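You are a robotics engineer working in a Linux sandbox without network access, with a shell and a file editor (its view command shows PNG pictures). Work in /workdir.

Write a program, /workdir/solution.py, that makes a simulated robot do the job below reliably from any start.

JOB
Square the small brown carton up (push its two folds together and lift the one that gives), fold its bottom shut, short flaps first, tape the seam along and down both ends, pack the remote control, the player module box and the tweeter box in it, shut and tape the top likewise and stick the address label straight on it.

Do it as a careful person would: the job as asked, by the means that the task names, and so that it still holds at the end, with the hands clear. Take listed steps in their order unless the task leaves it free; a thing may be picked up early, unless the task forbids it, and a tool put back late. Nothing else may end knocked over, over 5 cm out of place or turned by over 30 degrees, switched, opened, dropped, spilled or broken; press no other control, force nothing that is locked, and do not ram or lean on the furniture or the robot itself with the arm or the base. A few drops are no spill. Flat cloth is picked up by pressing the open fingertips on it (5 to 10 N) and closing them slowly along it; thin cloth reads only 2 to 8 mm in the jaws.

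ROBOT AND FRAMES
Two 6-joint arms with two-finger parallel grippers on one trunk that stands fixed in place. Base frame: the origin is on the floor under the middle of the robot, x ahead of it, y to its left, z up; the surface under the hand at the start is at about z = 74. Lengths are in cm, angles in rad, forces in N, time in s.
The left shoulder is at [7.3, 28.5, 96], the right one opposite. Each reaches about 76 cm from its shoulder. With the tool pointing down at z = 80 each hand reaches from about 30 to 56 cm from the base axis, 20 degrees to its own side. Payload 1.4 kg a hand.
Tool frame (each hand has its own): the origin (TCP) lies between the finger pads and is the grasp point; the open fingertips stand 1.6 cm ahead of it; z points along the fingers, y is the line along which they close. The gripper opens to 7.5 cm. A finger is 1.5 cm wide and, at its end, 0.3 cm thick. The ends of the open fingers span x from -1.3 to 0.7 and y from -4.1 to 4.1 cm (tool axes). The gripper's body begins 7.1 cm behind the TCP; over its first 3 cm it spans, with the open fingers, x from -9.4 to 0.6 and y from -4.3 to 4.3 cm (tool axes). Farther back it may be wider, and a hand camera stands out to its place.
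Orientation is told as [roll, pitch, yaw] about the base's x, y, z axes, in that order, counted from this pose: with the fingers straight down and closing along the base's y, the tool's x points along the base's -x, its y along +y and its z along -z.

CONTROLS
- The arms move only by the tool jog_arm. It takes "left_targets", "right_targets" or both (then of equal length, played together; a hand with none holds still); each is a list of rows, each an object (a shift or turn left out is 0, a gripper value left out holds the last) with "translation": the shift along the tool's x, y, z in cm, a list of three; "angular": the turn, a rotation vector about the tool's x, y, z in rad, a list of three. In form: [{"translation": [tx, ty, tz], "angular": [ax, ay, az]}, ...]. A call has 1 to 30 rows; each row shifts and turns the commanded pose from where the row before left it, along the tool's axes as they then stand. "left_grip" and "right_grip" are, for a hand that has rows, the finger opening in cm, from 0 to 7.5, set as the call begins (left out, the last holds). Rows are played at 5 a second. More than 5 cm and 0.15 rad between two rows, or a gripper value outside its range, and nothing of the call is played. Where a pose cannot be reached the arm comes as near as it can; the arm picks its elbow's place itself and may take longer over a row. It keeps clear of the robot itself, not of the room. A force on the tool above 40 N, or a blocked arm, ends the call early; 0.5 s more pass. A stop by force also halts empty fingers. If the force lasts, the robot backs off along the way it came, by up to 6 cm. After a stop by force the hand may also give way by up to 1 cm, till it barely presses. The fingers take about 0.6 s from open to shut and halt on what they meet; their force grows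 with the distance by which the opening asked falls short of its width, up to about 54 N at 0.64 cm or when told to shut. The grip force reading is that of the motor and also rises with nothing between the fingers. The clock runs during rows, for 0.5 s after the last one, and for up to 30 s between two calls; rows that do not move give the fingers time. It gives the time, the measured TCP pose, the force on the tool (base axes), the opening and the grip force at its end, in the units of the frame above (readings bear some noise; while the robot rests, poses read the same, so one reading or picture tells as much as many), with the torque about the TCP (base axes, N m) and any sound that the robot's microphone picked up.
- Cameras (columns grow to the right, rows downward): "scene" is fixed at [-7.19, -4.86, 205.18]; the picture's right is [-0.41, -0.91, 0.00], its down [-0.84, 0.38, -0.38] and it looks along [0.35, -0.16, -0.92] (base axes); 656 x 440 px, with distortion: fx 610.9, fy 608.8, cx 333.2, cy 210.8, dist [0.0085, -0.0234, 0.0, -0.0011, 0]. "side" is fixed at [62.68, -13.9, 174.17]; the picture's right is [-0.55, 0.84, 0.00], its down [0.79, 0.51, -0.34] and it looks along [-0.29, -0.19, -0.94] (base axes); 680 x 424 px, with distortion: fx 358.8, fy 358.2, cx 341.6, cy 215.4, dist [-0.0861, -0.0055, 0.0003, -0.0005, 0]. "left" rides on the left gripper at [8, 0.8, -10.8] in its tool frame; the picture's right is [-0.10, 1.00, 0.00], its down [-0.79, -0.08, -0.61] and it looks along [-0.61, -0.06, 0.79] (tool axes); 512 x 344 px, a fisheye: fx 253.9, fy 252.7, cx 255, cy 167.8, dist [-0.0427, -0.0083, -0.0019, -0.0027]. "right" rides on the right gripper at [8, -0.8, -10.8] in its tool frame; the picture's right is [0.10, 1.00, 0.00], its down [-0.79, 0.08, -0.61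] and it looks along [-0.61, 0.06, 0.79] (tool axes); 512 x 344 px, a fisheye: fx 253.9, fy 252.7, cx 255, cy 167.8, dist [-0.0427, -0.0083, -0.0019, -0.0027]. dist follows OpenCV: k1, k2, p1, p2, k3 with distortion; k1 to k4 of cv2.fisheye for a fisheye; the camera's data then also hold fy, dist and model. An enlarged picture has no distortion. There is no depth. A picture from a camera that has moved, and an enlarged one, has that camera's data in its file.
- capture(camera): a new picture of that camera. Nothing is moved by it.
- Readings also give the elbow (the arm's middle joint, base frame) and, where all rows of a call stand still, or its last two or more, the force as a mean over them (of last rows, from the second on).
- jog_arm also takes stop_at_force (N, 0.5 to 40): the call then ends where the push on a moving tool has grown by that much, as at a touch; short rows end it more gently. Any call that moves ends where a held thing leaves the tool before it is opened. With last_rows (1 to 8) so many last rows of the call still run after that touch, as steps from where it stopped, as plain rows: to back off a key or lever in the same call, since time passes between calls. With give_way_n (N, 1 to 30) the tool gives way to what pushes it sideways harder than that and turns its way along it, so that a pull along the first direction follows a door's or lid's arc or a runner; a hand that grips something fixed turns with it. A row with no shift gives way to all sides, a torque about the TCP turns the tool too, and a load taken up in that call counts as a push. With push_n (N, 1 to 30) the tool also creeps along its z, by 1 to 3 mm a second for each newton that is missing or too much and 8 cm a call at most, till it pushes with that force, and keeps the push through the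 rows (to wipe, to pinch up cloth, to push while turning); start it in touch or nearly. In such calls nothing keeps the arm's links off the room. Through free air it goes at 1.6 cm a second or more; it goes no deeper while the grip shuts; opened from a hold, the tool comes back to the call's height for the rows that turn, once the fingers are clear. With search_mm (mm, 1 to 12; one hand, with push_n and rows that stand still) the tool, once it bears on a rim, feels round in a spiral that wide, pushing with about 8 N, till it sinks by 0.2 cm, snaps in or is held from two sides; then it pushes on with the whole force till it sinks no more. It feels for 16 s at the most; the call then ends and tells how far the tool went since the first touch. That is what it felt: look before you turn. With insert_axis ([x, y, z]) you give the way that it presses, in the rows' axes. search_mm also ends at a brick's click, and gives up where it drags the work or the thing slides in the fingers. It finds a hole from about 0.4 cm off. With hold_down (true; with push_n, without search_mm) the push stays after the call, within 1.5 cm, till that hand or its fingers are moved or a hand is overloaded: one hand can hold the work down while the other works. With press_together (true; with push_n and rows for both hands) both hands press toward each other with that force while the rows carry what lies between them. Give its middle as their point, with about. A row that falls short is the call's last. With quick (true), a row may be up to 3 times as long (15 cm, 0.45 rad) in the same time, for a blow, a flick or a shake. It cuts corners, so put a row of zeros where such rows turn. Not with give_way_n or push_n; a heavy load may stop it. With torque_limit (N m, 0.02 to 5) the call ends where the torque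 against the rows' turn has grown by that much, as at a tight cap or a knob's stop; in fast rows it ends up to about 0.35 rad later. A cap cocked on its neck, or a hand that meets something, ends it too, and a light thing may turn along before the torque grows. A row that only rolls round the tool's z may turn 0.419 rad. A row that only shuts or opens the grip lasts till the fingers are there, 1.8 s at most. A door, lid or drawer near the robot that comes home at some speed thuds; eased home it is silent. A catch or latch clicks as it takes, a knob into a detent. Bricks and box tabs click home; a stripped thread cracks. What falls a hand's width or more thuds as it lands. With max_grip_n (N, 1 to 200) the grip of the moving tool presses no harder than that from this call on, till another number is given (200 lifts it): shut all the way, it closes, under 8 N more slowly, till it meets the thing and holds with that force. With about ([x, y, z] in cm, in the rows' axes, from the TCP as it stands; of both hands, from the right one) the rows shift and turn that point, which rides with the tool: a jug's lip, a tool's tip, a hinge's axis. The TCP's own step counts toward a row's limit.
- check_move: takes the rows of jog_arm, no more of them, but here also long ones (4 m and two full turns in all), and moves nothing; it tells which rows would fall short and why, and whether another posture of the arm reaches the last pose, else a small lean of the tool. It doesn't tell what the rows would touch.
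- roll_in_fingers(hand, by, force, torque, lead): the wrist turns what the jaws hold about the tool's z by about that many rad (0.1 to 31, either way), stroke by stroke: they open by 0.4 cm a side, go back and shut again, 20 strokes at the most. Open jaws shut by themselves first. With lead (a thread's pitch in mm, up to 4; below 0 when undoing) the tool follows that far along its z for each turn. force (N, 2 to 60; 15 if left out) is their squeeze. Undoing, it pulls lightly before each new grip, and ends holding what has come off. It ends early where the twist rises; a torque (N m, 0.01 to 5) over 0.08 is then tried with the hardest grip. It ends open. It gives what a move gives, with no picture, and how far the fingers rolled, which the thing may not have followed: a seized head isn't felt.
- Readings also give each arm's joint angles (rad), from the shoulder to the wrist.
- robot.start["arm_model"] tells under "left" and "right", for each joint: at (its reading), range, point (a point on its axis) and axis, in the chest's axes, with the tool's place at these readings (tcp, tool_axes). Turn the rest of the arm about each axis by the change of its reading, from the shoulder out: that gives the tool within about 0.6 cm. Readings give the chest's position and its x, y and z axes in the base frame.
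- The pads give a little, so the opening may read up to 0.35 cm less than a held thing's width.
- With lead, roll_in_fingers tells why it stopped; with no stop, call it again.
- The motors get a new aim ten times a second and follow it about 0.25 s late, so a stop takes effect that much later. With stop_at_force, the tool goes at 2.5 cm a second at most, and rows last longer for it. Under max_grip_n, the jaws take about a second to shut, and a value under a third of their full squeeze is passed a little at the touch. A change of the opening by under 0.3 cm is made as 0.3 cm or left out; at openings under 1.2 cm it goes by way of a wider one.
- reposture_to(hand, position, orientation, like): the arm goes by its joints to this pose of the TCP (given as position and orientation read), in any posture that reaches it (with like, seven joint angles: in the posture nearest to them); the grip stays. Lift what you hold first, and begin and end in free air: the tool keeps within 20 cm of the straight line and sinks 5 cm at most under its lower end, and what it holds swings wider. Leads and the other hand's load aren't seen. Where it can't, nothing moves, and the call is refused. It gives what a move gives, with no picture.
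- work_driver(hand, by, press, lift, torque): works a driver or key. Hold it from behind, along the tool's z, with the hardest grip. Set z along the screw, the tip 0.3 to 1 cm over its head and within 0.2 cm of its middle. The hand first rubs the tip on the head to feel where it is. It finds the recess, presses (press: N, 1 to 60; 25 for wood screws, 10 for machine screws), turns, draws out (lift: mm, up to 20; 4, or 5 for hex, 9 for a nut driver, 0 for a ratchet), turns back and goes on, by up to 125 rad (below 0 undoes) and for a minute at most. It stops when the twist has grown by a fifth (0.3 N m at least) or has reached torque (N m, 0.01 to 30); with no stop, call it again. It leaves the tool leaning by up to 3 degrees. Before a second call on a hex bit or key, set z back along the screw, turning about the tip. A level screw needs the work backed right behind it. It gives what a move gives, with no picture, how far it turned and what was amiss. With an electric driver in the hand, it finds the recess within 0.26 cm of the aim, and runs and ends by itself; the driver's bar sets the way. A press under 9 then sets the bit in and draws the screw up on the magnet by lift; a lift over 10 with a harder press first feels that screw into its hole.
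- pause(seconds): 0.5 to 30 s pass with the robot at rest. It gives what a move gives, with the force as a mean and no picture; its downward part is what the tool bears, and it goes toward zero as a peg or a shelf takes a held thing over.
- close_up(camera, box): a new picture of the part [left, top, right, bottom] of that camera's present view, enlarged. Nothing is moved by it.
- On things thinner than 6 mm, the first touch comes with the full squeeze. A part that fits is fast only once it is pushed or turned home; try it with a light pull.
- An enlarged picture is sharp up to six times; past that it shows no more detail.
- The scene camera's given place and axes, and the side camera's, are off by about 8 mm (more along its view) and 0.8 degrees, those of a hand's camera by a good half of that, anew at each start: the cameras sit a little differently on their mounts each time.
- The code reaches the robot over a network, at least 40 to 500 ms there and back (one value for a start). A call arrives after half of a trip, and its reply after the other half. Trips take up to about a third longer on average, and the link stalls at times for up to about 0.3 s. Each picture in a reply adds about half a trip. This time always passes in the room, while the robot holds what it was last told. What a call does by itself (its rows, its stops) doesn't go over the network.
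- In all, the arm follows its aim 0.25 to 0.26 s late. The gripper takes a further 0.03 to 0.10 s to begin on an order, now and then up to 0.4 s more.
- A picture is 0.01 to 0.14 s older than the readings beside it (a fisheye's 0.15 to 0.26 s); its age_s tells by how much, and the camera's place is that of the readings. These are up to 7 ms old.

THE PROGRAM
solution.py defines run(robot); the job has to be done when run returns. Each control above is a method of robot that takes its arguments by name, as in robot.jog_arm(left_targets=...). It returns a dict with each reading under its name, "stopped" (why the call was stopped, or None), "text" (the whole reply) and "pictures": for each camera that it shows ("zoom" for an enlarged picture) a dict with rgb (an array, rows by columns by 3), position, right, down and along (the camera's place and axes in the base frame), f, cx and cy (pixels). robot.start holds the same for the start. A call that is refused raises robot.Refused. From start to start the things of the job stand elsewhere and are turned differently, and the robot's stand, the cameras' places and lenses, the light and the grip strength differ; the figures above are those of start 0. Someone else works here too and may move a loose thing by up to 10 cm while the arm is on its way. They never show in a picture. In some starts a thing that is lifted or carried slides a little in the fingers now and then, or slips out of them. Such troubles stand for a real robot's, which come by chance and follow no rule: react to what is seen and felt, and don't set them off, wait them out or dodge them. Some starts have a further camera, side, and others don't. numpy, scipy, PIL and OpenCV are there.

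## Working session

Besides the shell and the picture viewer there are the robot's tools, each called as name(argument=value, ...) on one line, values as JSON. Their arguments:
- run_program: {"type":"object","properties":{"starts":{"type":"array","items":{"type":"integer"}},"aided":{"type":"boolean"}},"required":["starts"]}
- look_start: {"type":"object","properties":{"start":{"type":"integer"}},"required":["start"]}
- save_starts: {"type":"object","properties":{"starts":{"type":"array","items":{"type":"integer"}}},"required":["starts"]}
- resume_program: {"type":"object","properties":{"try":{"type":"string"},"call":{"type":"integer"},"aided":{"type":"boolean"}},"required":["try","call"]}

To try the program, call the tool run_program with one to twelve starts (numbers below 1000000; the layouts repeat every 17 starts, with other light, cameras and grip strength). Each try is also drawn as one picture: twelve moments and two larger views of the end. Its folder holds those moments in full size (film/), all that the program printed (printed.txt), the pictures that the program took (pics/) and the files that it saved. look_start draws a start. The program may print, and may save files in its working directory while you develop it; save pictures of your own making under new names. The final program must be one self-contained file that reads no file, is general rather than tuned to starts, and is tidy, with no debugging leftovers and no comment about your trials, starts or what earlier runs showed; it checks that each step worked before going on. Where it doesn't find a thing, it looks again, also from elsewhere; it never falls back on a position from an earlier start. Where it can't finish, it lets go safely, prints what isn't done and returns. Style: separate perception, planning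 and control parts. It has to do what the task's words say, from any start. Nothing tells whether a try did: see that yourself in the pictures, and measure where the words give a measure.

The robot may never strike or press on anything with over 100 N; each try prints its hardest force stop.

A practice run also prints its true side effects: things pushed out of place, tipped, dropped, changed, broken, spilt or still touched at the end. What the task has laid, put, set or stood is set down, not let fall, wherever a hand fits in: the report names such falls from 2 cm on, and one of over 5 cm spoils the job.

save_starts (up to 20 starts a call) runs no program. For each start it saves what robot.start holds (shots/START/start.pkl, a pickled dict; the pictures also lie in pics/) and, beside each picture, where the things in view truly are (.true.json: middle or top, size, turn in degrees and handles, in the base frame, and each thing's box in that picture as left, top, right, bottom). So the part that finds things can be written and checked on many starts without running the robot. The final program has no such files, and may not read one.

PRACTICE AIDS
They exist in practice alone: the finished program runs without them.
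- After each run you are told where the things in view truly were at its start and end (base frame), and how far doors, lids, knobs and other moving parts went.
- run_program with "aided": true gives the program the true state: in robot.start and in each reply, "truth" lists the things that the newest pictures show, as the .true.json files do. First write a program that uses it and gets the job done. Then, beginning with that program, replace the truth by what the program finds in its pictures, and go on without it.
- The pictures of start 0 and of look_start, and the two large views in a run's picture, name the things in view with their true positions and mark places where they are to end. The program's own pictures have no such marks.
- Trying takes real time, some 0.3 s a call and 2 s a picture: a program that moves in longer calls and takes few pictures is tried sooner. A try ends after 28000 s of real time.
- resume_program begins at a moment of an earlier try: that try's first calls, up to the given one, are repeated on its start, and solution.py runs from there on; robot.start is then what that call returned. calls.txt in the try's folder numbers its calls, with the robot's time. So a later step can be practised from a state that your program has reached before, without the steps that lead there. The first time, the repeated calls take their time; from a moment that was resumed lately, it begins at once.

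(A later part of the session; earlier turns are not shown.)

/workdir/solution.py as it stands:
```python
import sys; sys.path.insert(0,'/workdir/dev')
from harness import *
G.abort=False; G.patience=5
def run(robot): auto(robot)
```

```bash
cd /workdir && cat src/g1_survey.py src/g2_things.py src/g3_carton.py src/h_run.py
```

```text
# =============================================================================
# The job: finding the things and calibrating the arms
# =============================================================================

def survey(work):
    world, eyes, arms, calibration = work.world, work.eyes, work.arms, work.calibration
    find_table(world, list(eyes.first.values()))
    world.carton = Carton(0, 0, 0, shear=FLAT).placed(world.table @ shift(52, 20))
    work.seek('carton', list(eyes.first.values()), first=True)
    target, pictures = origin(world.carton.foot), []
    for hand in HANDS * 5:
        earlier = np.array([picture.joints[hand] for picture in pictures] + [arms.joints(hand)])

        def novelty(joints):
            return 2 * np.minimum(norm((joints[:, None] - earlier) * [1, 1, 1, 1.5, 1.5, .7]).min(1), 1.5)

        work.travel({hand: work.view(hand, target, 32, novelty)}, {hand: WIDE_OPEN})
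        pictures += eyes.take(hand)
    around = work.look_around()
    for hand in HANDS:
        find_mount(calibration, [picture for picture in pictures + around if picture.camera == hand])
    if not calibrate(world, calibration, eyes.zoom(target, 26) + pictures):
        raise Trouble('the views of the carton do not agree')
    pictures = around + pictures[-4:]
    for picture in pictures:
        picture.place(calibration)
    find_table(world, pictures + list(eyes.first.values()))
    if 'leaflet' in world.places:
        recognise(world, 'leaflet', around, calibration)
    for name in (GUN, 'label', *BERTHS):
        work.seek(name, pictures, first=True)
    world.clutter, work.gun_home = find_clutter(world, pictures), world.places[GUN]


# =============================================================================
# The job: taking things and putting them down
# =============================================================================

GOODS_GRIP, GUN_GRIP, LABEL_GRIP = 12, 200, 15


def load_of(name, foot, opening):
    """A thing as a load in jaws so far open. A box that has tumbled may be held by other faces than usual."""
    if name == GUN:
        return Load(name, foot, HANDLE_WIDTH, place_balls(GUN_LYING, GUN_BALLS), GUN_WEIGHT, apply(GUN_LYING, GUN_BALANCE))
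    length, _, height = size = GOODS[name][0]
    width = size[np.argmin(abs(size - opening))]
    return Load(name, foot, width, np.array([[x, 0, height / 2, 2.4] for x in (2 - length / 2, 0, length / 2 - 2)]), .8)


def pick_up(work, hand, name, plan, busy=False):
    """Take a thing by a plan, whose stages are returned. If it slides in the fingers, it is taken anew."""
    arms, places = work.arms, work.world.places
    for _ in range(4):
        stages = work.approach(name, plan, busy=busy)
        expected, opening = places[name], arms.opening(hand)
        work.play(stages, lower=.5)
        work.glance(name)
        if distance(expected, places[name])[0] < 1.3 and arms.miss(hand)[2] < .8:
            held = inverse(arms.aims[hand].pose) @ expected
            arms.loads[hand] = load_of(name, held, arms.shut(GUN_GRIP if name == GUN else GOODS_GRIP, hand))
            if arms.holds(hand):
                work.world.held.add(name)
                work.play(stages, lift=.4)
                if not has_slid(work.regard(hand), held):
                    return stages
                put_down(work, hand, expected, busy)
                continue
            work.release(hand, places[name], opening)
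        work.play(stages, ready=1)
        work.look(name, stay=busy)
    raise Trouble(f'the {name} cannot be picked up')


def has_slid(load, before):
    apart, turned = distance(inverse(before), inverse(load.pose))
    return max(apart, 8 * turned) > (1.3 if load.name == GUN else 2.4)


def put_down(work, hand, place, busy=False):
    work.go_to(laying(hand, work.regard(hand), place), {hand: 0}, busy)
    stages = chosen(laying(hand, work.regard(hand), place), {hand: 0})
    work.play(stages, set_down=.4)
    work.release(hand, place, work.arms.opening(hand) + 2.4)
    work.play(stages, leave=.7)


def set_aside(work, name, zone=Boxes(), taker=None):
    hand, goal = siding(work.calibration, work.world, name, zone, taker)
    stages = pick_up(work, hand, name, lambda place: carrying(hand, name, place, goal))
    landing = stages['set_down'][hand][-1].pose @ work.arms.loads[hand].pose
    put_down(work, hand, goal @ turn(Z, np.pi * (distance(landing, goal)[1] > QUARTER)))


def let_go(work):
    """Draw the hands back from whatever they touch, and put back what they still hold. A label has to stay in the hand."""
    arms = work.arms
    for hand in HANDS:
        pose = arms.pose(hand)
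        if hand in arms.loads and not arms.holds(hand):
            work.release(hand, on_table(*planar(pose @ arms.loads[hand].pose)), 2.5)
        arms.move({hand: [pose]}, .5)
        if hand not in arms.loads and .1 < arms.opening(hand) < 1:
            arms.grip({hand: 2.5})
    for hand in HANDS:
        work.play(work.plan(backing_off(hand, arms.pose(hand), arms.opening(hand))), leave=.5)
        arms.trim(hand)
    for hand, load in list(arms.loads.items()):
        if load.name != 'label':
            put_down(work, hand, work.world.places[load.name])


# =============================================================================
# The job: squaring the carton up and turning it
# =============================================================================

FLAP_GRIP, CREASE_GRIP = 20, 30


def make_room(work):
    """Choose where to work, move aside the goods that lie there, and slide the flat carton into reach."""
    arms, world = work.arms, work.world
    work.spot = work_spot(work.calibration, world)
    goal = squaring_spot(work.calibration, world, work.spot)
    zone = squaring_zone(world.carton, goal) + work_zone(work.spot)
    for _ in range(8):
        crowding = in_the_way(world, zone)
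        apart, turned = distance(world.carton.foot, goal)
        if crowding:
            set_aside(work, min(crowding, key=lambda name: norm(origin(world.places[name]) - SHOULDER[LEFT])), zone)
            continue
        if apart < 2.5 and turned < .12:
            return
        halfway = at(origin(blend(world.carton.foot, goal, .6))) @ attitude(world.carton.foot)
        stages = work.approach('carton', lambda carton: dragging(carton, goal), lambda carton: dragging(carton, halfway, [RIGHT]))
        for name in GOODS:
            work.glance(name)
        if not in_the_way(world, zone):
            work.play(stages, press=.4, drag=.4, leave=.6)
            world.carton = world.carton.placed(goal if LEFT in stages['drag'] else halfway)
            work.look('carton')
    raise Trouble('the flat carton does not come to its place')


def square_up(work):
    world = work.world

    def sheared(shear):
        return replace(world.carton, shear=shear).placed(lower_wall(world.carton) @ shift(WIDTH / 2 * np.cos(shear)))

    for attempt in range(10):
        if abs(world.carton.shear - QUARTER) < .06:
            return
        if world.carton.shear < .3:
            stages = work.approach('carton', partial(squeezing, higher=(0, .12, -.12)[attempt % 3]))
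            work.foresee(sheared(.5), sheared(FLAT))
            work.play(stages, lower=.5, pinch=.25, squeeze=.5)
            if attempt:
                work.play(stages, strain=.5)
            work.play(stages, lift=.25, leave=.4)
        else:
            stages = work.approach('carton', bending)
            work.foresee(sheared(1.5), sheared(1), world.carton)
            work.play(stages, lower=.5, push=.35, clear=.8, bend=.35)
            time.sleep(3)
            work.play(stages, leave=.35)
        work.judge()
    raise Trouble('the carton does not stay square')


def pinch_flaps(work, force, *hands):
    if not .15 < work.arms.shut(force, *hands) < 1:
        raise Trouble('the jaws miss a flap')


def raise_up(work):
    """Turn the lying carton by a quarter onto the work spot."""
    bring(work, raising_spot(work.calibration, work.world, work.spot))
    stages = work.approach('carton', *(partial(raising, goal=work.spot, hand=hand) for hand in HANDS))
    hand, = stages['reach']
    work.foresee(work.world.carton.rolled().placed(work.spot), work.world.carton)
    work.play(stages, reach=.5)
    pinch_flaps(work, FLAP_GRIP, hand)
    work.play(stages, swing=.6)
    work.arms.grip({hand: 1.6})
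    work.play(stages, settle=.3)
    work.arms.grip({hand: 4.5})
    work.play(stages, leave=.6)
    work.judge()


def lay_down(work):
    """Turn the upright carton by a quarter."""
    goal = work.spot @ LAID_DOWN
    stages = work.approach('carton', partial(tipping, goal=goal))
    work.foresee(work.world.carton.rolled().placed(goal), work.world.carton)
    work.play(stages, pinch=.3, swing=.5, lower=.3, leave=.4)
    work.judge()


def stand_up(work):
    """Turn the carton by quarters, its near side going up, until it stands with an open mouth on top."""
    world = work.world
    for _ in range(6):
        if not world.carton.upright:
            raise_up(work)
        elif world.carton.flaps[NEAR] > NEARLY_SHUT:
            lay_down(work)
        else:
            return
    raise Trouble('the carton does not stand up')


def true_up(work):
    """Make the upright tube square again, since handling lets it spring back."""
    world = work.world
    for _ in range(3):
        if work.room(truing(world.carton, work.spot), 'carton') < 0:
            centre(work)
        stages = work.approach('carton', partial(truing, goal=work.spot))
        work.foresee(replace(world.carton, shear=QUARTER).placed(work.spot), world.carton)
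        work.play(stages, lower=.6)
        pinch_flaps(work, FLAP_GRIP, *HANDS)
        work.play(stages, twist=.3)
        work.arms.grip(dict.fromkeys(HANDS, 3))
        work.play(stages, leave=.7)
        work.judge()
        if abs(world.carton.shear - QUARTER) < .07:
            return
    raise Trouble('the carton does not stand square')


def spread(work, flaps):
    """Straighten two opposite flaps, if one leans into the mouth."""
    world = work.world
    for _ in range(3):
        if max(world.carton.flaps[flap] for flap in flaps) > .15:
            stages = work.approach('carton', partial(spreading, flaps=flaps), partial(spreading, flaps=flaps[::-1]))
            work.foresee(world.carton.folded(dict.fromkeys(flaps, 0)), world.carton)
            work.play(stages, lower=.4)
            work.arms.push(stages['bend'], 2.5)
            work.play(stages, leave=.5)
            world.carton = read_flaps(world, work.judge())


def slide(work, goal, *plans):
    stages, carton = work.approach('carton', *plans), work.world.carton
    work.foresee(*map(carton.placed, blend(carton.foot, goal, [1, .67, .33, 0])))
    work.play(stages, pinch=.4, slide=.45, leave=.6)
    work.judge()


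def bring(work, goal):
    """Slide the carton to a place, in as many strokes as it takes."""
    for _ in range(4):
        carton = work.world.carton
        apart, turned = distance(carton.foot, goal)
        if apart < 2.5 and turned < .12:
            return
        slide(work, goal, *(partial(sliding, goal=place, quarters=quarters) for place in blend(carton.foot, goal, [1, .67, .33])
                            for quarters in ((0, 1, -1) if carton.upright and turned > .5 else (0,))))


def centre(work):
    bring(work, work.spot)


def turn_about(work):
    """Turn the shut carton end for end, in strokes."""
    world = work.world
    for _ in range(7):
        turned = wrap(world.carton.yaw - heading(work.spot) - QUARTER) + QUARTER
        strokes = [stroke for stroke in HALF_TURN if stroke[0] > turned + .3]
        if not strokes:
            world.carton = replace(world.carton, yaw=wrap(world.carton.yaw + np.pi))
            return
        goal = work.spot @ turn(Z, strokes[0][0])
        slide(work, goal, partial(sliding, goal=goal, quarters=strokes[0][1]))
    raise Trouble('the carton does not turn')


# =============================================================================
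# The job: its steps in their order
# =============================================================================

def return_gun(work):
    work.look(GUN)
    shift_gun(work, work.gun_home)


def stand_clear(work):
    work.look_around(dict.fromkeys(HANDS, origin(work.world.carton.top)))


STEPS = (('find the things', survey),
         ('make room', make_room),
         ('square the carton up', square_up),
         ('stand it bottom up', stand_up),
         ('shut the bottom and tape it from one end', seal),
         ('turn it end for end', turn_about),
         ('tape the bottom from the other end', seal),
         ('stand it on its bottom', stand_up),
         *((f'pack the {name}', partial(pack, name=name)) for name in BERTHS),
         ('shut the top and tape it from one end', seal),
         ('turn it end for end', turn_about),
         ('tape the top from the other end', seal),
         ('put the tape gun back', return_gun),
         ('stick the label on', stick_label),
         ('take the hands clear', stand_clear))
ATTEMPTS = 7


def persist(work, step):
    """Do a step; after trouble, let go and take it up again. Returns the last trouble if it cannot be done."""
    for _ in range(ATTEMPTS):
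        try:
            if work.outcomes:
                work.judge()
            step(work)
            return None
        except Trouble as trouble:
            last = trouble
        for _ in range(3):
            with suppress(Trouble):
                let_go(work)
                break
    return last


def run(robot):
    work = Work(robot)
    for number, (_, step) in enumerate(STEPS):
        if trouble := persist(work, step):
            print(f'Stopped because {trouble}. Not done: ' + '; '.join(what for what, _ in STEPS[number:]) + '.')
            return
```

```bash
cd /workdir && cat dev/harness.py dev/dry.sh dev/all.sh; sed -n 1,200p dev/fake.py
```

```text
"""dev wrapper: logging, truth, checkpoints"""
import sys,pickle,time,os,traceback,builtins; sys.dont_write_bytecode=True
import sol; from sol import *
np.set_printoptions(precision=1,suppress=True,linewidth=250)
D=np.radians; DEG=np.degrees
class G: sounds=''; tube_n=-99; n=0; truth={}; fresh={}; work=None; step=''; clock=0; keep=True; out=None; verbose=False
def log(*a):
    s=' '.join(f'{x:.2f}' if isinstance(x,(float,np.floating)) else str(x) for x in a)
    s=' '.join(s.replace('[ ','[').replace('[ ','[').replace(' ]',']').replace('. ',' ').replace('.]',']').split())
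    builtins.print(f'{G.n} {s}',file=G.out or open('log.txt','a'))
def walls():
    F=G.fresh
    if 'C right wall' in F and 'C left wall' in F: G.truth.update(F); G.tube_n=G.n
class Proxy:
    def __init__(s,robot): s.r=robot; s.start=robot.start; s.Refused=robot.Refused; s.note(robot.start)
    def __getstate__(s): return {'r':None}
    def note(s,r):
        G.clock=r.get('clock',G.clock)
        if r.get('truth'): G.fresh={t['name'].replace('small brown carton','C').strip():t for t in r.get('truth',[])}; G.truth.update({k:t for k,t in G.fresh.items() if k not in('C right wall','C left wall')}); walls()
    def call(s,name,k):
        G.n+=1; r=getattr(s.r,name)(**k); s.note(r)
        extra=[l.split('(the readings')[0].replace('the arm would meet','meets').replace('stopped in row','stop') for l in r.get('text','').splitlines() if l.strip() and not l.startswith(('clock','left_','right_','chest','left joints','right joints','truth','truly','head pan','stops so far'))]
        extra=[l for l in extra if 'stops so far' not in l]
        if len(extra)==1 and extra[0].startswith('heard') and set(extra[0][7:].split(', '))<={'rip','snap'}: G.sounds+=''.join(w[0] for w in extra[0][7:].split(', '))+'.'; extra=[]
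        if extra and name not in('capture','close_up'): log('TEXT',' / '.join(extra).replace(' hand out of reach, approached as far as the arm can','').replace('; the commanded pose is now the measured one','')[:130])
        if name=='jog_arm':
            a=G.work.arms; pickle.dump((G.n,G.step,dict(a.commands),dict(a.aims),{k:v for k,v in r.items() if k not in('pictures','text','truth')},list(a.loads),[h for h in HANDS if h+'_targets' in k]),open('hist.pkl','ab')); pickle.dump((G.n,G.fresh),open('truth.pkl','ab'))
        return r
    def jog_arm(s,**k): return s.call('jog_arm',k)
    def capture(s,**k): return s.call('capture',k)
    def close_up(s,**k): return s.call('close_up',k)
    def check_move(s,**k): return s.call('check_move',k)
_pic=Eyes._picture
def _picture(self,camera,data):
    p=_pic(self,camera,data); p.n=G.n
    if G.keep:
        d=dict(data); d['rgb']=cv2.imencode('.png',data['rgb'])[1]
        pickle.dump(dict(n=G.n,step=G.step,camera=camera,data=d,readings={k:v for k,v in self.arms.readings.items() if k not in('pictures','text','truth')},loads=dict(p.loads),bent=p.joints,truth=dict(G.truth),fresh=list(G.fresh)),open('obs.pkl','ab'))
    return p
Eyes._picture=_picture
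TN={'tape gun':('red tape gun',0,2),'label':('address label',90,1),'remote control':('remote control',90,1),'player module box':('player module box',0,1),'tweeter box':('tweeter box',0,.5)}
def angles():
    nm=lambda k:''.join('K' if w=='back' else w[0].upper() if i==0 else w[0] for i,w in enumerate(k.split()[1:3]))
    return ' '.join(f"{nm(k)}{t['now']:.0f}" for k,t in sorted(G.fresh.items()) if 'now' in t and k.startswith('C ') and abs(t['now'])>2.5 and abs(t['now']-90)>1.5 and 'back wall' not in k and 'left wall' not in k and not('wall' in k and abs(t['now']-91)<2))
def tube(T=None):
    T=T or G.truth; c=lambda k:np.array(T['C '+k]['centre'])
    u=unit(c('right wall')-c('left wall')); w=-unit(np.array(T['C right wall']['axis'])); n=unit(np.cross(u,w)); P=at((c('right wall')+c('left wall'))/2); P[:3,:3]=np.column_stack([np.cross(w,n),w,n]); return P
def safe(default):
    def deco(f):
        def g(*a,**k):
            try: return f(*a,**k)
            except Exception as e: log('DEVERR',f.__name__,repr(e)[:60]); return default
        return g
    return deco
@safe(np.zeros(3))
def off(world,name,place=None):
    P=world.place(name) if place is None else place
    if name=='carton' and G.n-G.tube_n<4: T=tube(); c,a,per=origin(T),heading(T),1
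    elif name in TN and TN[name][0] in G.truth: t=G.truth[TN[name][0]]; c,a,per=np.array(t['centre']),D(t['yaw']+TN[name][1]),TN[name][2]
    else: return np.zeros(3)
    return np.r_[(origin(P)-c)[:2],DEG(wrap(heading(P)-a,per*np.pi))]
_rec=sol.recognise; _fc=sol.find_carton
def _recognise(world,name,pictures,cal,anywhere=False):
    ok=_rec(world,name,pictures,cal,anywhere)
    if name!='carton':
        e=off(world,name) if ok else None
        if (not ok and anywhere) or (ok and (norm(e[:2])>.8 or abs(e[2])>5 or G.verbose or anywhere and G.step!='survey')): log('see',name[:5],'*'*anywhere,e)
    return ok
def _find_carton(world,states,pictures,cal,anywhere=False):
    c,e=_fc(world,states,pictures,cal,anywhere); o=off(world,'carton',c.foot)
    if G.keep: pickle.dump((G.n,G.step,[getattr(p,'n',0) for p in pictures],states[0],anywhere,world,cal,c,e.support,o),open('fits.pkl','ab'))
    if G.judging is not None: G.judging.append(round(float(e.support),2))
    elif e.support<.43 or norm(o[:2])>.7 or abs(o[2])>2.5 or G.verbose: log('fit','*'*anywhere,''.join(p.camera[:2] for p in pictures),e.support,o,f'sh{DEG(c.shear):.0f}',*([DEG(c.flaps[:4]).round()] if max(c.flaps[:4])>.1 else []))
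    return c,e
sol.recognise=_recognise; sol.find_carton=_find_carton
@safe(None)
def report(name,hands=HANDS):
    a=G.work.arms; R=attitude(G.work.world.carton.foot)
    if G.tube_n==G.n: T=tube(); s=[origin(T)-TABLE_Z*Z,f'y{DEG(heading(T)):.0f} r{DEG(np.arctan2(-T[2,1],T[2,2])):.0f}']
    else: s=[]
    log(name,*s,angles(),*[x for h in hands for x in (h[0],rotate(inverse(R),apply(a.pose(h),TIP)-apply(a.aims[h].pose,TIP)))])
class Stage(dict): pass
_chosen=sol.chosen; _move=Arms.move
def chosen_(ways,numbers):
    out={}
    for name,st in _chosen(ways,numbers).items():
        out[name]=st
        for aims in st.values():
            for a in aims: a.name=name
    return out
def displace_(stages,hand,motion):
    if norm(origin(motion@stages['ready'][hand][0].pose)-origin(stages['ready'][hand][0].pose))>.9: log('displace',origin(motion@stages['ready'][hand][0].pose)-origin(stages['ready'][hand][0].pose),DEG(heading(motion)))
    for name,ways in stages.items():
        ways[hand]=[replace(a,pose=motion@a.pose) for a in ways[hand]]
        for a in ways[hand]: a.name=name
sol.displace=displace_
def move_(self,ways,*a,**k):
    name=getattr(next(iter(ways.values()))[-1],'name','') if 'grips' not in k else 'grip'
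    n=max(map(len,ways.values()))
    if G.pushing: name='push%.1f'%norm(list(ways.values())[-1][-1].wrench[:3])
    if n>1 and G.step+'.'+name in G.split:
        for i in range(n-1): _move(self,{h:w[min(i,len(w)-1):][:1] for h,w in ways.items()},*a,**k); report(' .',ways)
        ways={h:w[-1:] for h,w in ways.items()}
    try: return _move(self,ways,*a,**k)
    finally:
        if name and (name in G.show or 'all' in G.show or G.step in G.show): report(name,ways)
        if getattr(G,'abort',0) and not getattr(G,'dry',0) and G.tube_n==G.n and G.step.startswith('seal') and name in('press','fold','roll','climb','ease','finish'):
            o=off(G.work.world,'carton')
            if norm(o[:2])>5 or abs(o[2])>20: raise RuntimeError('dev abort')
        if name and (name in G.snap or G.step+'.'+name in G.snap): G.work.watch('carton')
sol.chosen=chosen_; Arms.move=move_; G.show=G.snap=G.split=()
_push=Arms.push
def push_(self,ways,force):
    G.pushing=True
    try: return _push(self,ways,force)
    finally: G.pushing=False
Arms.push=push_; G.pushing=False
def mark(name):
    w=G.work; r=w.arms.readings; w.arms.readings={k:v for k,v in r.items() if k!='pictures'}
    pickle.dump((G.n,w,G.truth),open(f'state_{name}.pkl','wb')); log(f'== {name} t={G.clock:.0f} cpu={time.process_time():.0f}')
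def begin(robot,frm=None):
    p=Proxy(robot)
    if frm:
        G.n,w,t=pickle.load(open(f'/workdir/runs/{frm[0]}/state_{frm[1]}.pkl','rb')); G.truth={**t,**G.truth}; w.arms.robot=w.eyes.robot=p
        w.calibration.__dict__.setdefault('surveyed',w.calibration.errors); w.__dict__.setdefault('gun_home',w.world.places[GUN]); w.__dict__.setdefault('outcomes',[])
        if getattr(G,'dry',0): robot.T=dict(w.arms.commands); robot.r.update(w.arms.readings); robot.r.pop('truth',0); robot.r['text']=''
    else: w=Work(p)
    G.work=w; G.robot=p; return w
NAMES='survey room square up1 seal1 about1 seal2 up2 pack1 pack2 pack3 seal3 about2 seal4 gun label clear'.split()
def steps(a='survey',b='clear'): return [(n,f) for n,(_,f) in list(zip(NAMES,sol.STEPS))[NAMES.index(a):NAMES.index(b)+1]]
def where(e): return ' '.join(f'{f.name}:{f.lineno}' for f in [f for f in traceback.extract_tb(e.__traceback__) if 'harness' not in f.filename][-6:])
def go(robot,steps,frm=None):
    try:
        w=begin(robot,frm)
        for name,f in steps:
            G.step=name; mark(name)
            if name=='survey': f=sol.survey
            def g(w):
                try: f(w)
                except Trouble as e:
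                    log('TROUBLE',str(e)[:18 if 'stopped' in str(e) else 60],where(e).split(' play')[0]); G.troubles+=1
                    if G.troubles>G.patience: raise RuntimeError('dev patience')
                    raise
            if persist(w,g): raise RuntimeError('gave up')
            if not getattr(G,'dry',0) and name not in('survey','room','clear','gun') and (G.sounds or 'done' in G.show): report('done '+G.sounds,()); G.sounds=''
        mark('end')
    except Exception as e:
        log('FAIL',type(e).__name__,str(e)[:150],where(e))
        mark('fail')
G.troubles=0; G.patience=3
_fh=sol.fit_held
def _fit_held(name,held,p,cal):
    r=_fh(name,held,p,cal); d=r@inverse(held); t=G.fresh.get(TN[name][0])
    e=origin(G.work.arms.pose(p.camera)@r@(GUN_LYING if name==GUN else shift(z=GOODS[name][0][2]/2)))-t['centre'] if t else np.zeros(3)
    if G.keep: pickle.dump((G.n,name,held,cal,r),open('held.pkl','ab'))
    if 'held' in G.show or norm(origin(d))>.7 or norm(rotation_vector(d))>.07 or norm(e)>.9: log('held',name[:4],origin(d)[::2],DEG(rotation_vector(d))[1].round(),e)
    return r
sol.fit_held=_fit_held
_shut0=Arms.shut
def shut_(self,force,*o):
    r=_shut0(self,force,*o)
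    if 'width' in G.show: log('width',*[self.opening(h) for h in o],*[self.readings.get(h+'_grip_force') for h in o])
    return r
Arms.shut=shut_
G.judging=None; _judge=Work.judge
def judge_(self):
    G.judging=j=[]; k=len(self.outcomes) or 1
    try: return _judge(self)
    finally:
        G.judging=None; e=off(self.world,'carton')
        if j and (len(j)>1 or max(j)<.47 or norm(e[:2])>.7 or abs(e[2])>2.5 or 'judge' in G.show): log('judge',*j,e)
Work.judge=judge_
from data import true_carton
np.set_printoptions(precision=1,suppress=True,linewidth=250)
_rf=sol.read_flaps
def rf_(world,pictures):
    c=_rf(world,pictures)
    t=safe(c)(true_carton)(G.fresh,c.yaw) if G.n-G.tube_n<1 else c
    if 'flaps' in G.show or max(abs(np.minimum(c.flaps[:4],1.57)-np.minimum(t.flaps[:4],1.57)))>.25 or max(abs(np.subtract(c.flaps,world.carton.flaps)))>.25: log('flaps',DEG(c.flaps[:4]).round(),'true',DEG(t.flaps[:4]).round())
    return c
sol.read_flaps=rf_
def spy(name):
    f=getattr(sol,name)
    def g(*a):
        r=f(*a); pickle.dump((G.n,name,[x for x in a[:-1]],[p.n for p in a[-1]],[p.pose for p in a[-1]],G.work.calibration,r),open('checks.pkl','ab'))
        if name in G.show: log(name,r)
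        return r
    setattr(sol,name,g)
spy('shows_tape'); spy('shows_packed')
_bp=sol.best_place; _choose=sol.choose
def choose_(cal,ways,o,others=None):
    r=_choose(cal,ways,o,others); G.room=r[1]; return r
sol.choose=choose_; _goto=Work.go_to
def goto_(self,ways,numbers,busy=False):
    r=_choose(self.calibration,ways,self.world.obstacles(G.thing),self.arms.balls(OTHER[next(iter(ways))]) if busy else None)[1]
    if r<G.tight: log('tight',G.step,G.thing[:5],list(next(iter(ways.values())).stages)[-2],r)
    return _goto(self,ways,numbers,busy)
Work.go_to=goto_; G.tight=.4; _appr=Work.approach
def appr_(self,name,*a,**k): G.thing=name; return _appr(self,name,*a,**k)
Work.approach=appr_; _sid=sol.siding
def sid_(cal,w,name,*a):
    t=time.process_time(); h,g=_sid(cal,w,name,*a); log('siding',name[:4],h[0],origin(w.places[name])[:2].round(),origin(g)[:2].round(),'%.0fs'%(time.process_time()-t)); return h,g
sol.siding=sid_
def auto(robot,last='clear'):
    """from the start, or from the checkpoint that matches robot.start"""
    import glob,re
    t=robot.start.get('clock',0)
    if t<1: return go(robot,steps('survey',last))
    for f in sorted(glob.glob('/workdir/runs/*/log.txt'))[::-1][:150]:
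        for n,name,tt in re.findall(r'^(\d+) == (\w+) t=(\d+)',open(f).read(),re.M):
            if abs(t-int(tt))<2.5 and name in NAMES:
                run=f.split('/')[-2]; r=pickle.load(open(f'/workdir/runs/{run}/state_{name}.pkl','rb'))[1].arms.readings
                if all(norm(np.subtract(r[h+'_position'],robot.start[h+'_position']))<.5 for h in HANDS): return go(robot,steps(name,last),frm=(run,name))
    log('FAIL no checkpoint',t)
#!/bin/bash
cd /workdir; python3 dev/build.py && python3 dev/fake.py ${@:-0} 2>&1 | egrep -v "^[0-9]+ (F |fit|see)" | tail -${N:-4} | cut -c1-200
#!/bin/bash
cd /workdir; python3 dev/build.py
(python3 dev/fake.py 0 1 2 3 4 5 6 7 > tmp/all_a.txt 2>&1 &  python3 dev/fake.py 8 9 10 11 12 13 14 15 16 > tmp/all_b.txt 2>&1; wait)
cat tmp/all_a.txt tmp/all_b.txt | egrep "${1:-FAIL|TROUB|^--|== end|Err|tight|siding}" | sed -E 's/^[0-9]+ //; s/tight //; s/carto //' | cut -c1-130 | uniq | tr '\n' ';' | sed 's/;--/\n/g'
"""kinematic dry run"""
import sys,os,runpy; sys.path.insert(0,'/workdir/dev')
from harness import *
class Fake:
    class Refused(Exception): pass
    def __init__(s,n):
        s.start=pickle.load(open(f'/workdir/shots/{n}/start.pkl','rb')); s.start['truth']=list(pickle.load(open('/workdir/tmp/M.pkl','rb'))[n%17].values())
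        s.r={k:v for k,v in s.start.items() if k!='pictures'}; s.r['stopped']=None; s.r['text']=''
        s.T={h:read_pose(s.r,h) for h in HANDS}
    def jog_arm(s,**k):
        for h in s.T:
            rows=k.get(h+'_targets',[]); assert len(rows)<=30
            for r in rows:
                assert np.linalg.norm(r['translation'])<=5 and np.linalg.norm(r['angular'])<=.15,r
                s.T[h]=s.T[h]@twist(np.r_[r['translation'],r['angular']])
            if h+'_grip' in k: assert rows and 0<=k[h+'_grip']<=7.5; s.r[h+'_grip_width']=k[h+'_grip']; s.r[h+'_grip_force']=12
            s.r[h+'_position']=list(origin(s.T[h])); s.r[h+'_orientation']=list(Rotation.from_matrix((s.T[h]@inverse(posture()))[:3,:3]).as_euler('xyz'))
        s.r['clock']+=.8+.2*max(len(k.get(h+'_targets',[])) for h in HANDS)
        return dict(s.r)
    def capture(s,camera): s.r['clock']+=.45; return {'pictures':{camera:s.start['pictures'][camera]},'stopped':None}
    def close_up(s,camera,box): s.r['clock']+=.45; return {'pictures':{'zoom':s.start['pictures'][camera]},'stopped':None}
if __name__=='__main__':
    os.makedirs('/workdir/tmp/dry',exist_ok=True); os.chdir('/workdir/tmp/dry'); os.system('rm -f *.pkl')
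    G.keep=False; G.out=sys.stdout; G.dry=True; time.sleep=lambda s:None
    W=pickle.load(open('/workdir/tmp/worlds.pkl','rb'))
    import harness
    def _survey(w): w.world.__dict__.update(W[G.start%17].__dict__); w.gun_home=w.world.places[GUN]; G.troubles=0
    harness.survey=sol.survey=_survey; Work.glance=lambda s,n:True; sol.fit_held=lambda n,held,*a:held
    def _judge(s): o=s.outcomes or [s.world.carton]; s.world.carton=replace(o[0],shear=1.55) if o[0].shear>1.4 else o[0]; s.outcomes=[]; return []
    sol.read_flaps=lambda w,p:w.carton; sol.recognise=lambda *a:True; sol.shows_packed=lambda *a:True; sol.fit_label=lambda w,e,*a:e; _ls=sol.lay_strip
    def ls(*a): _ls(*a); G.taped=G.step
    sol.lay_strip=ls; G.taped=''; sol.shows_tape=lambda *a:G.taped==G.step
    Work.judge=_judge; harness.report=lambda *a:0; Eyes.watch=lambda *a:[]; Eyes.take=lambda *a:[]
    _grip=Arms.grip; _ap=Work.approach
    def ap(s,name,*a,**k): G.name=name; return _ap(s,name,*a,**k)
    def grip(s,o,force=200):
        _grip(s,{h:v or (GOODS[G.name][0][1] if G.name in GOODS else 2.2 if G.name=='tape gun' else .2) for h,v in o.items()},force)
    Arms.grip=grip; Work.approach=ap
    g=runpy.run_path('/workdir/solution.py')
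    for n in sys.argv[1:]: print('--',n); G.n=0; G.start=int(n); g['run'](Fake(int(n)))
```

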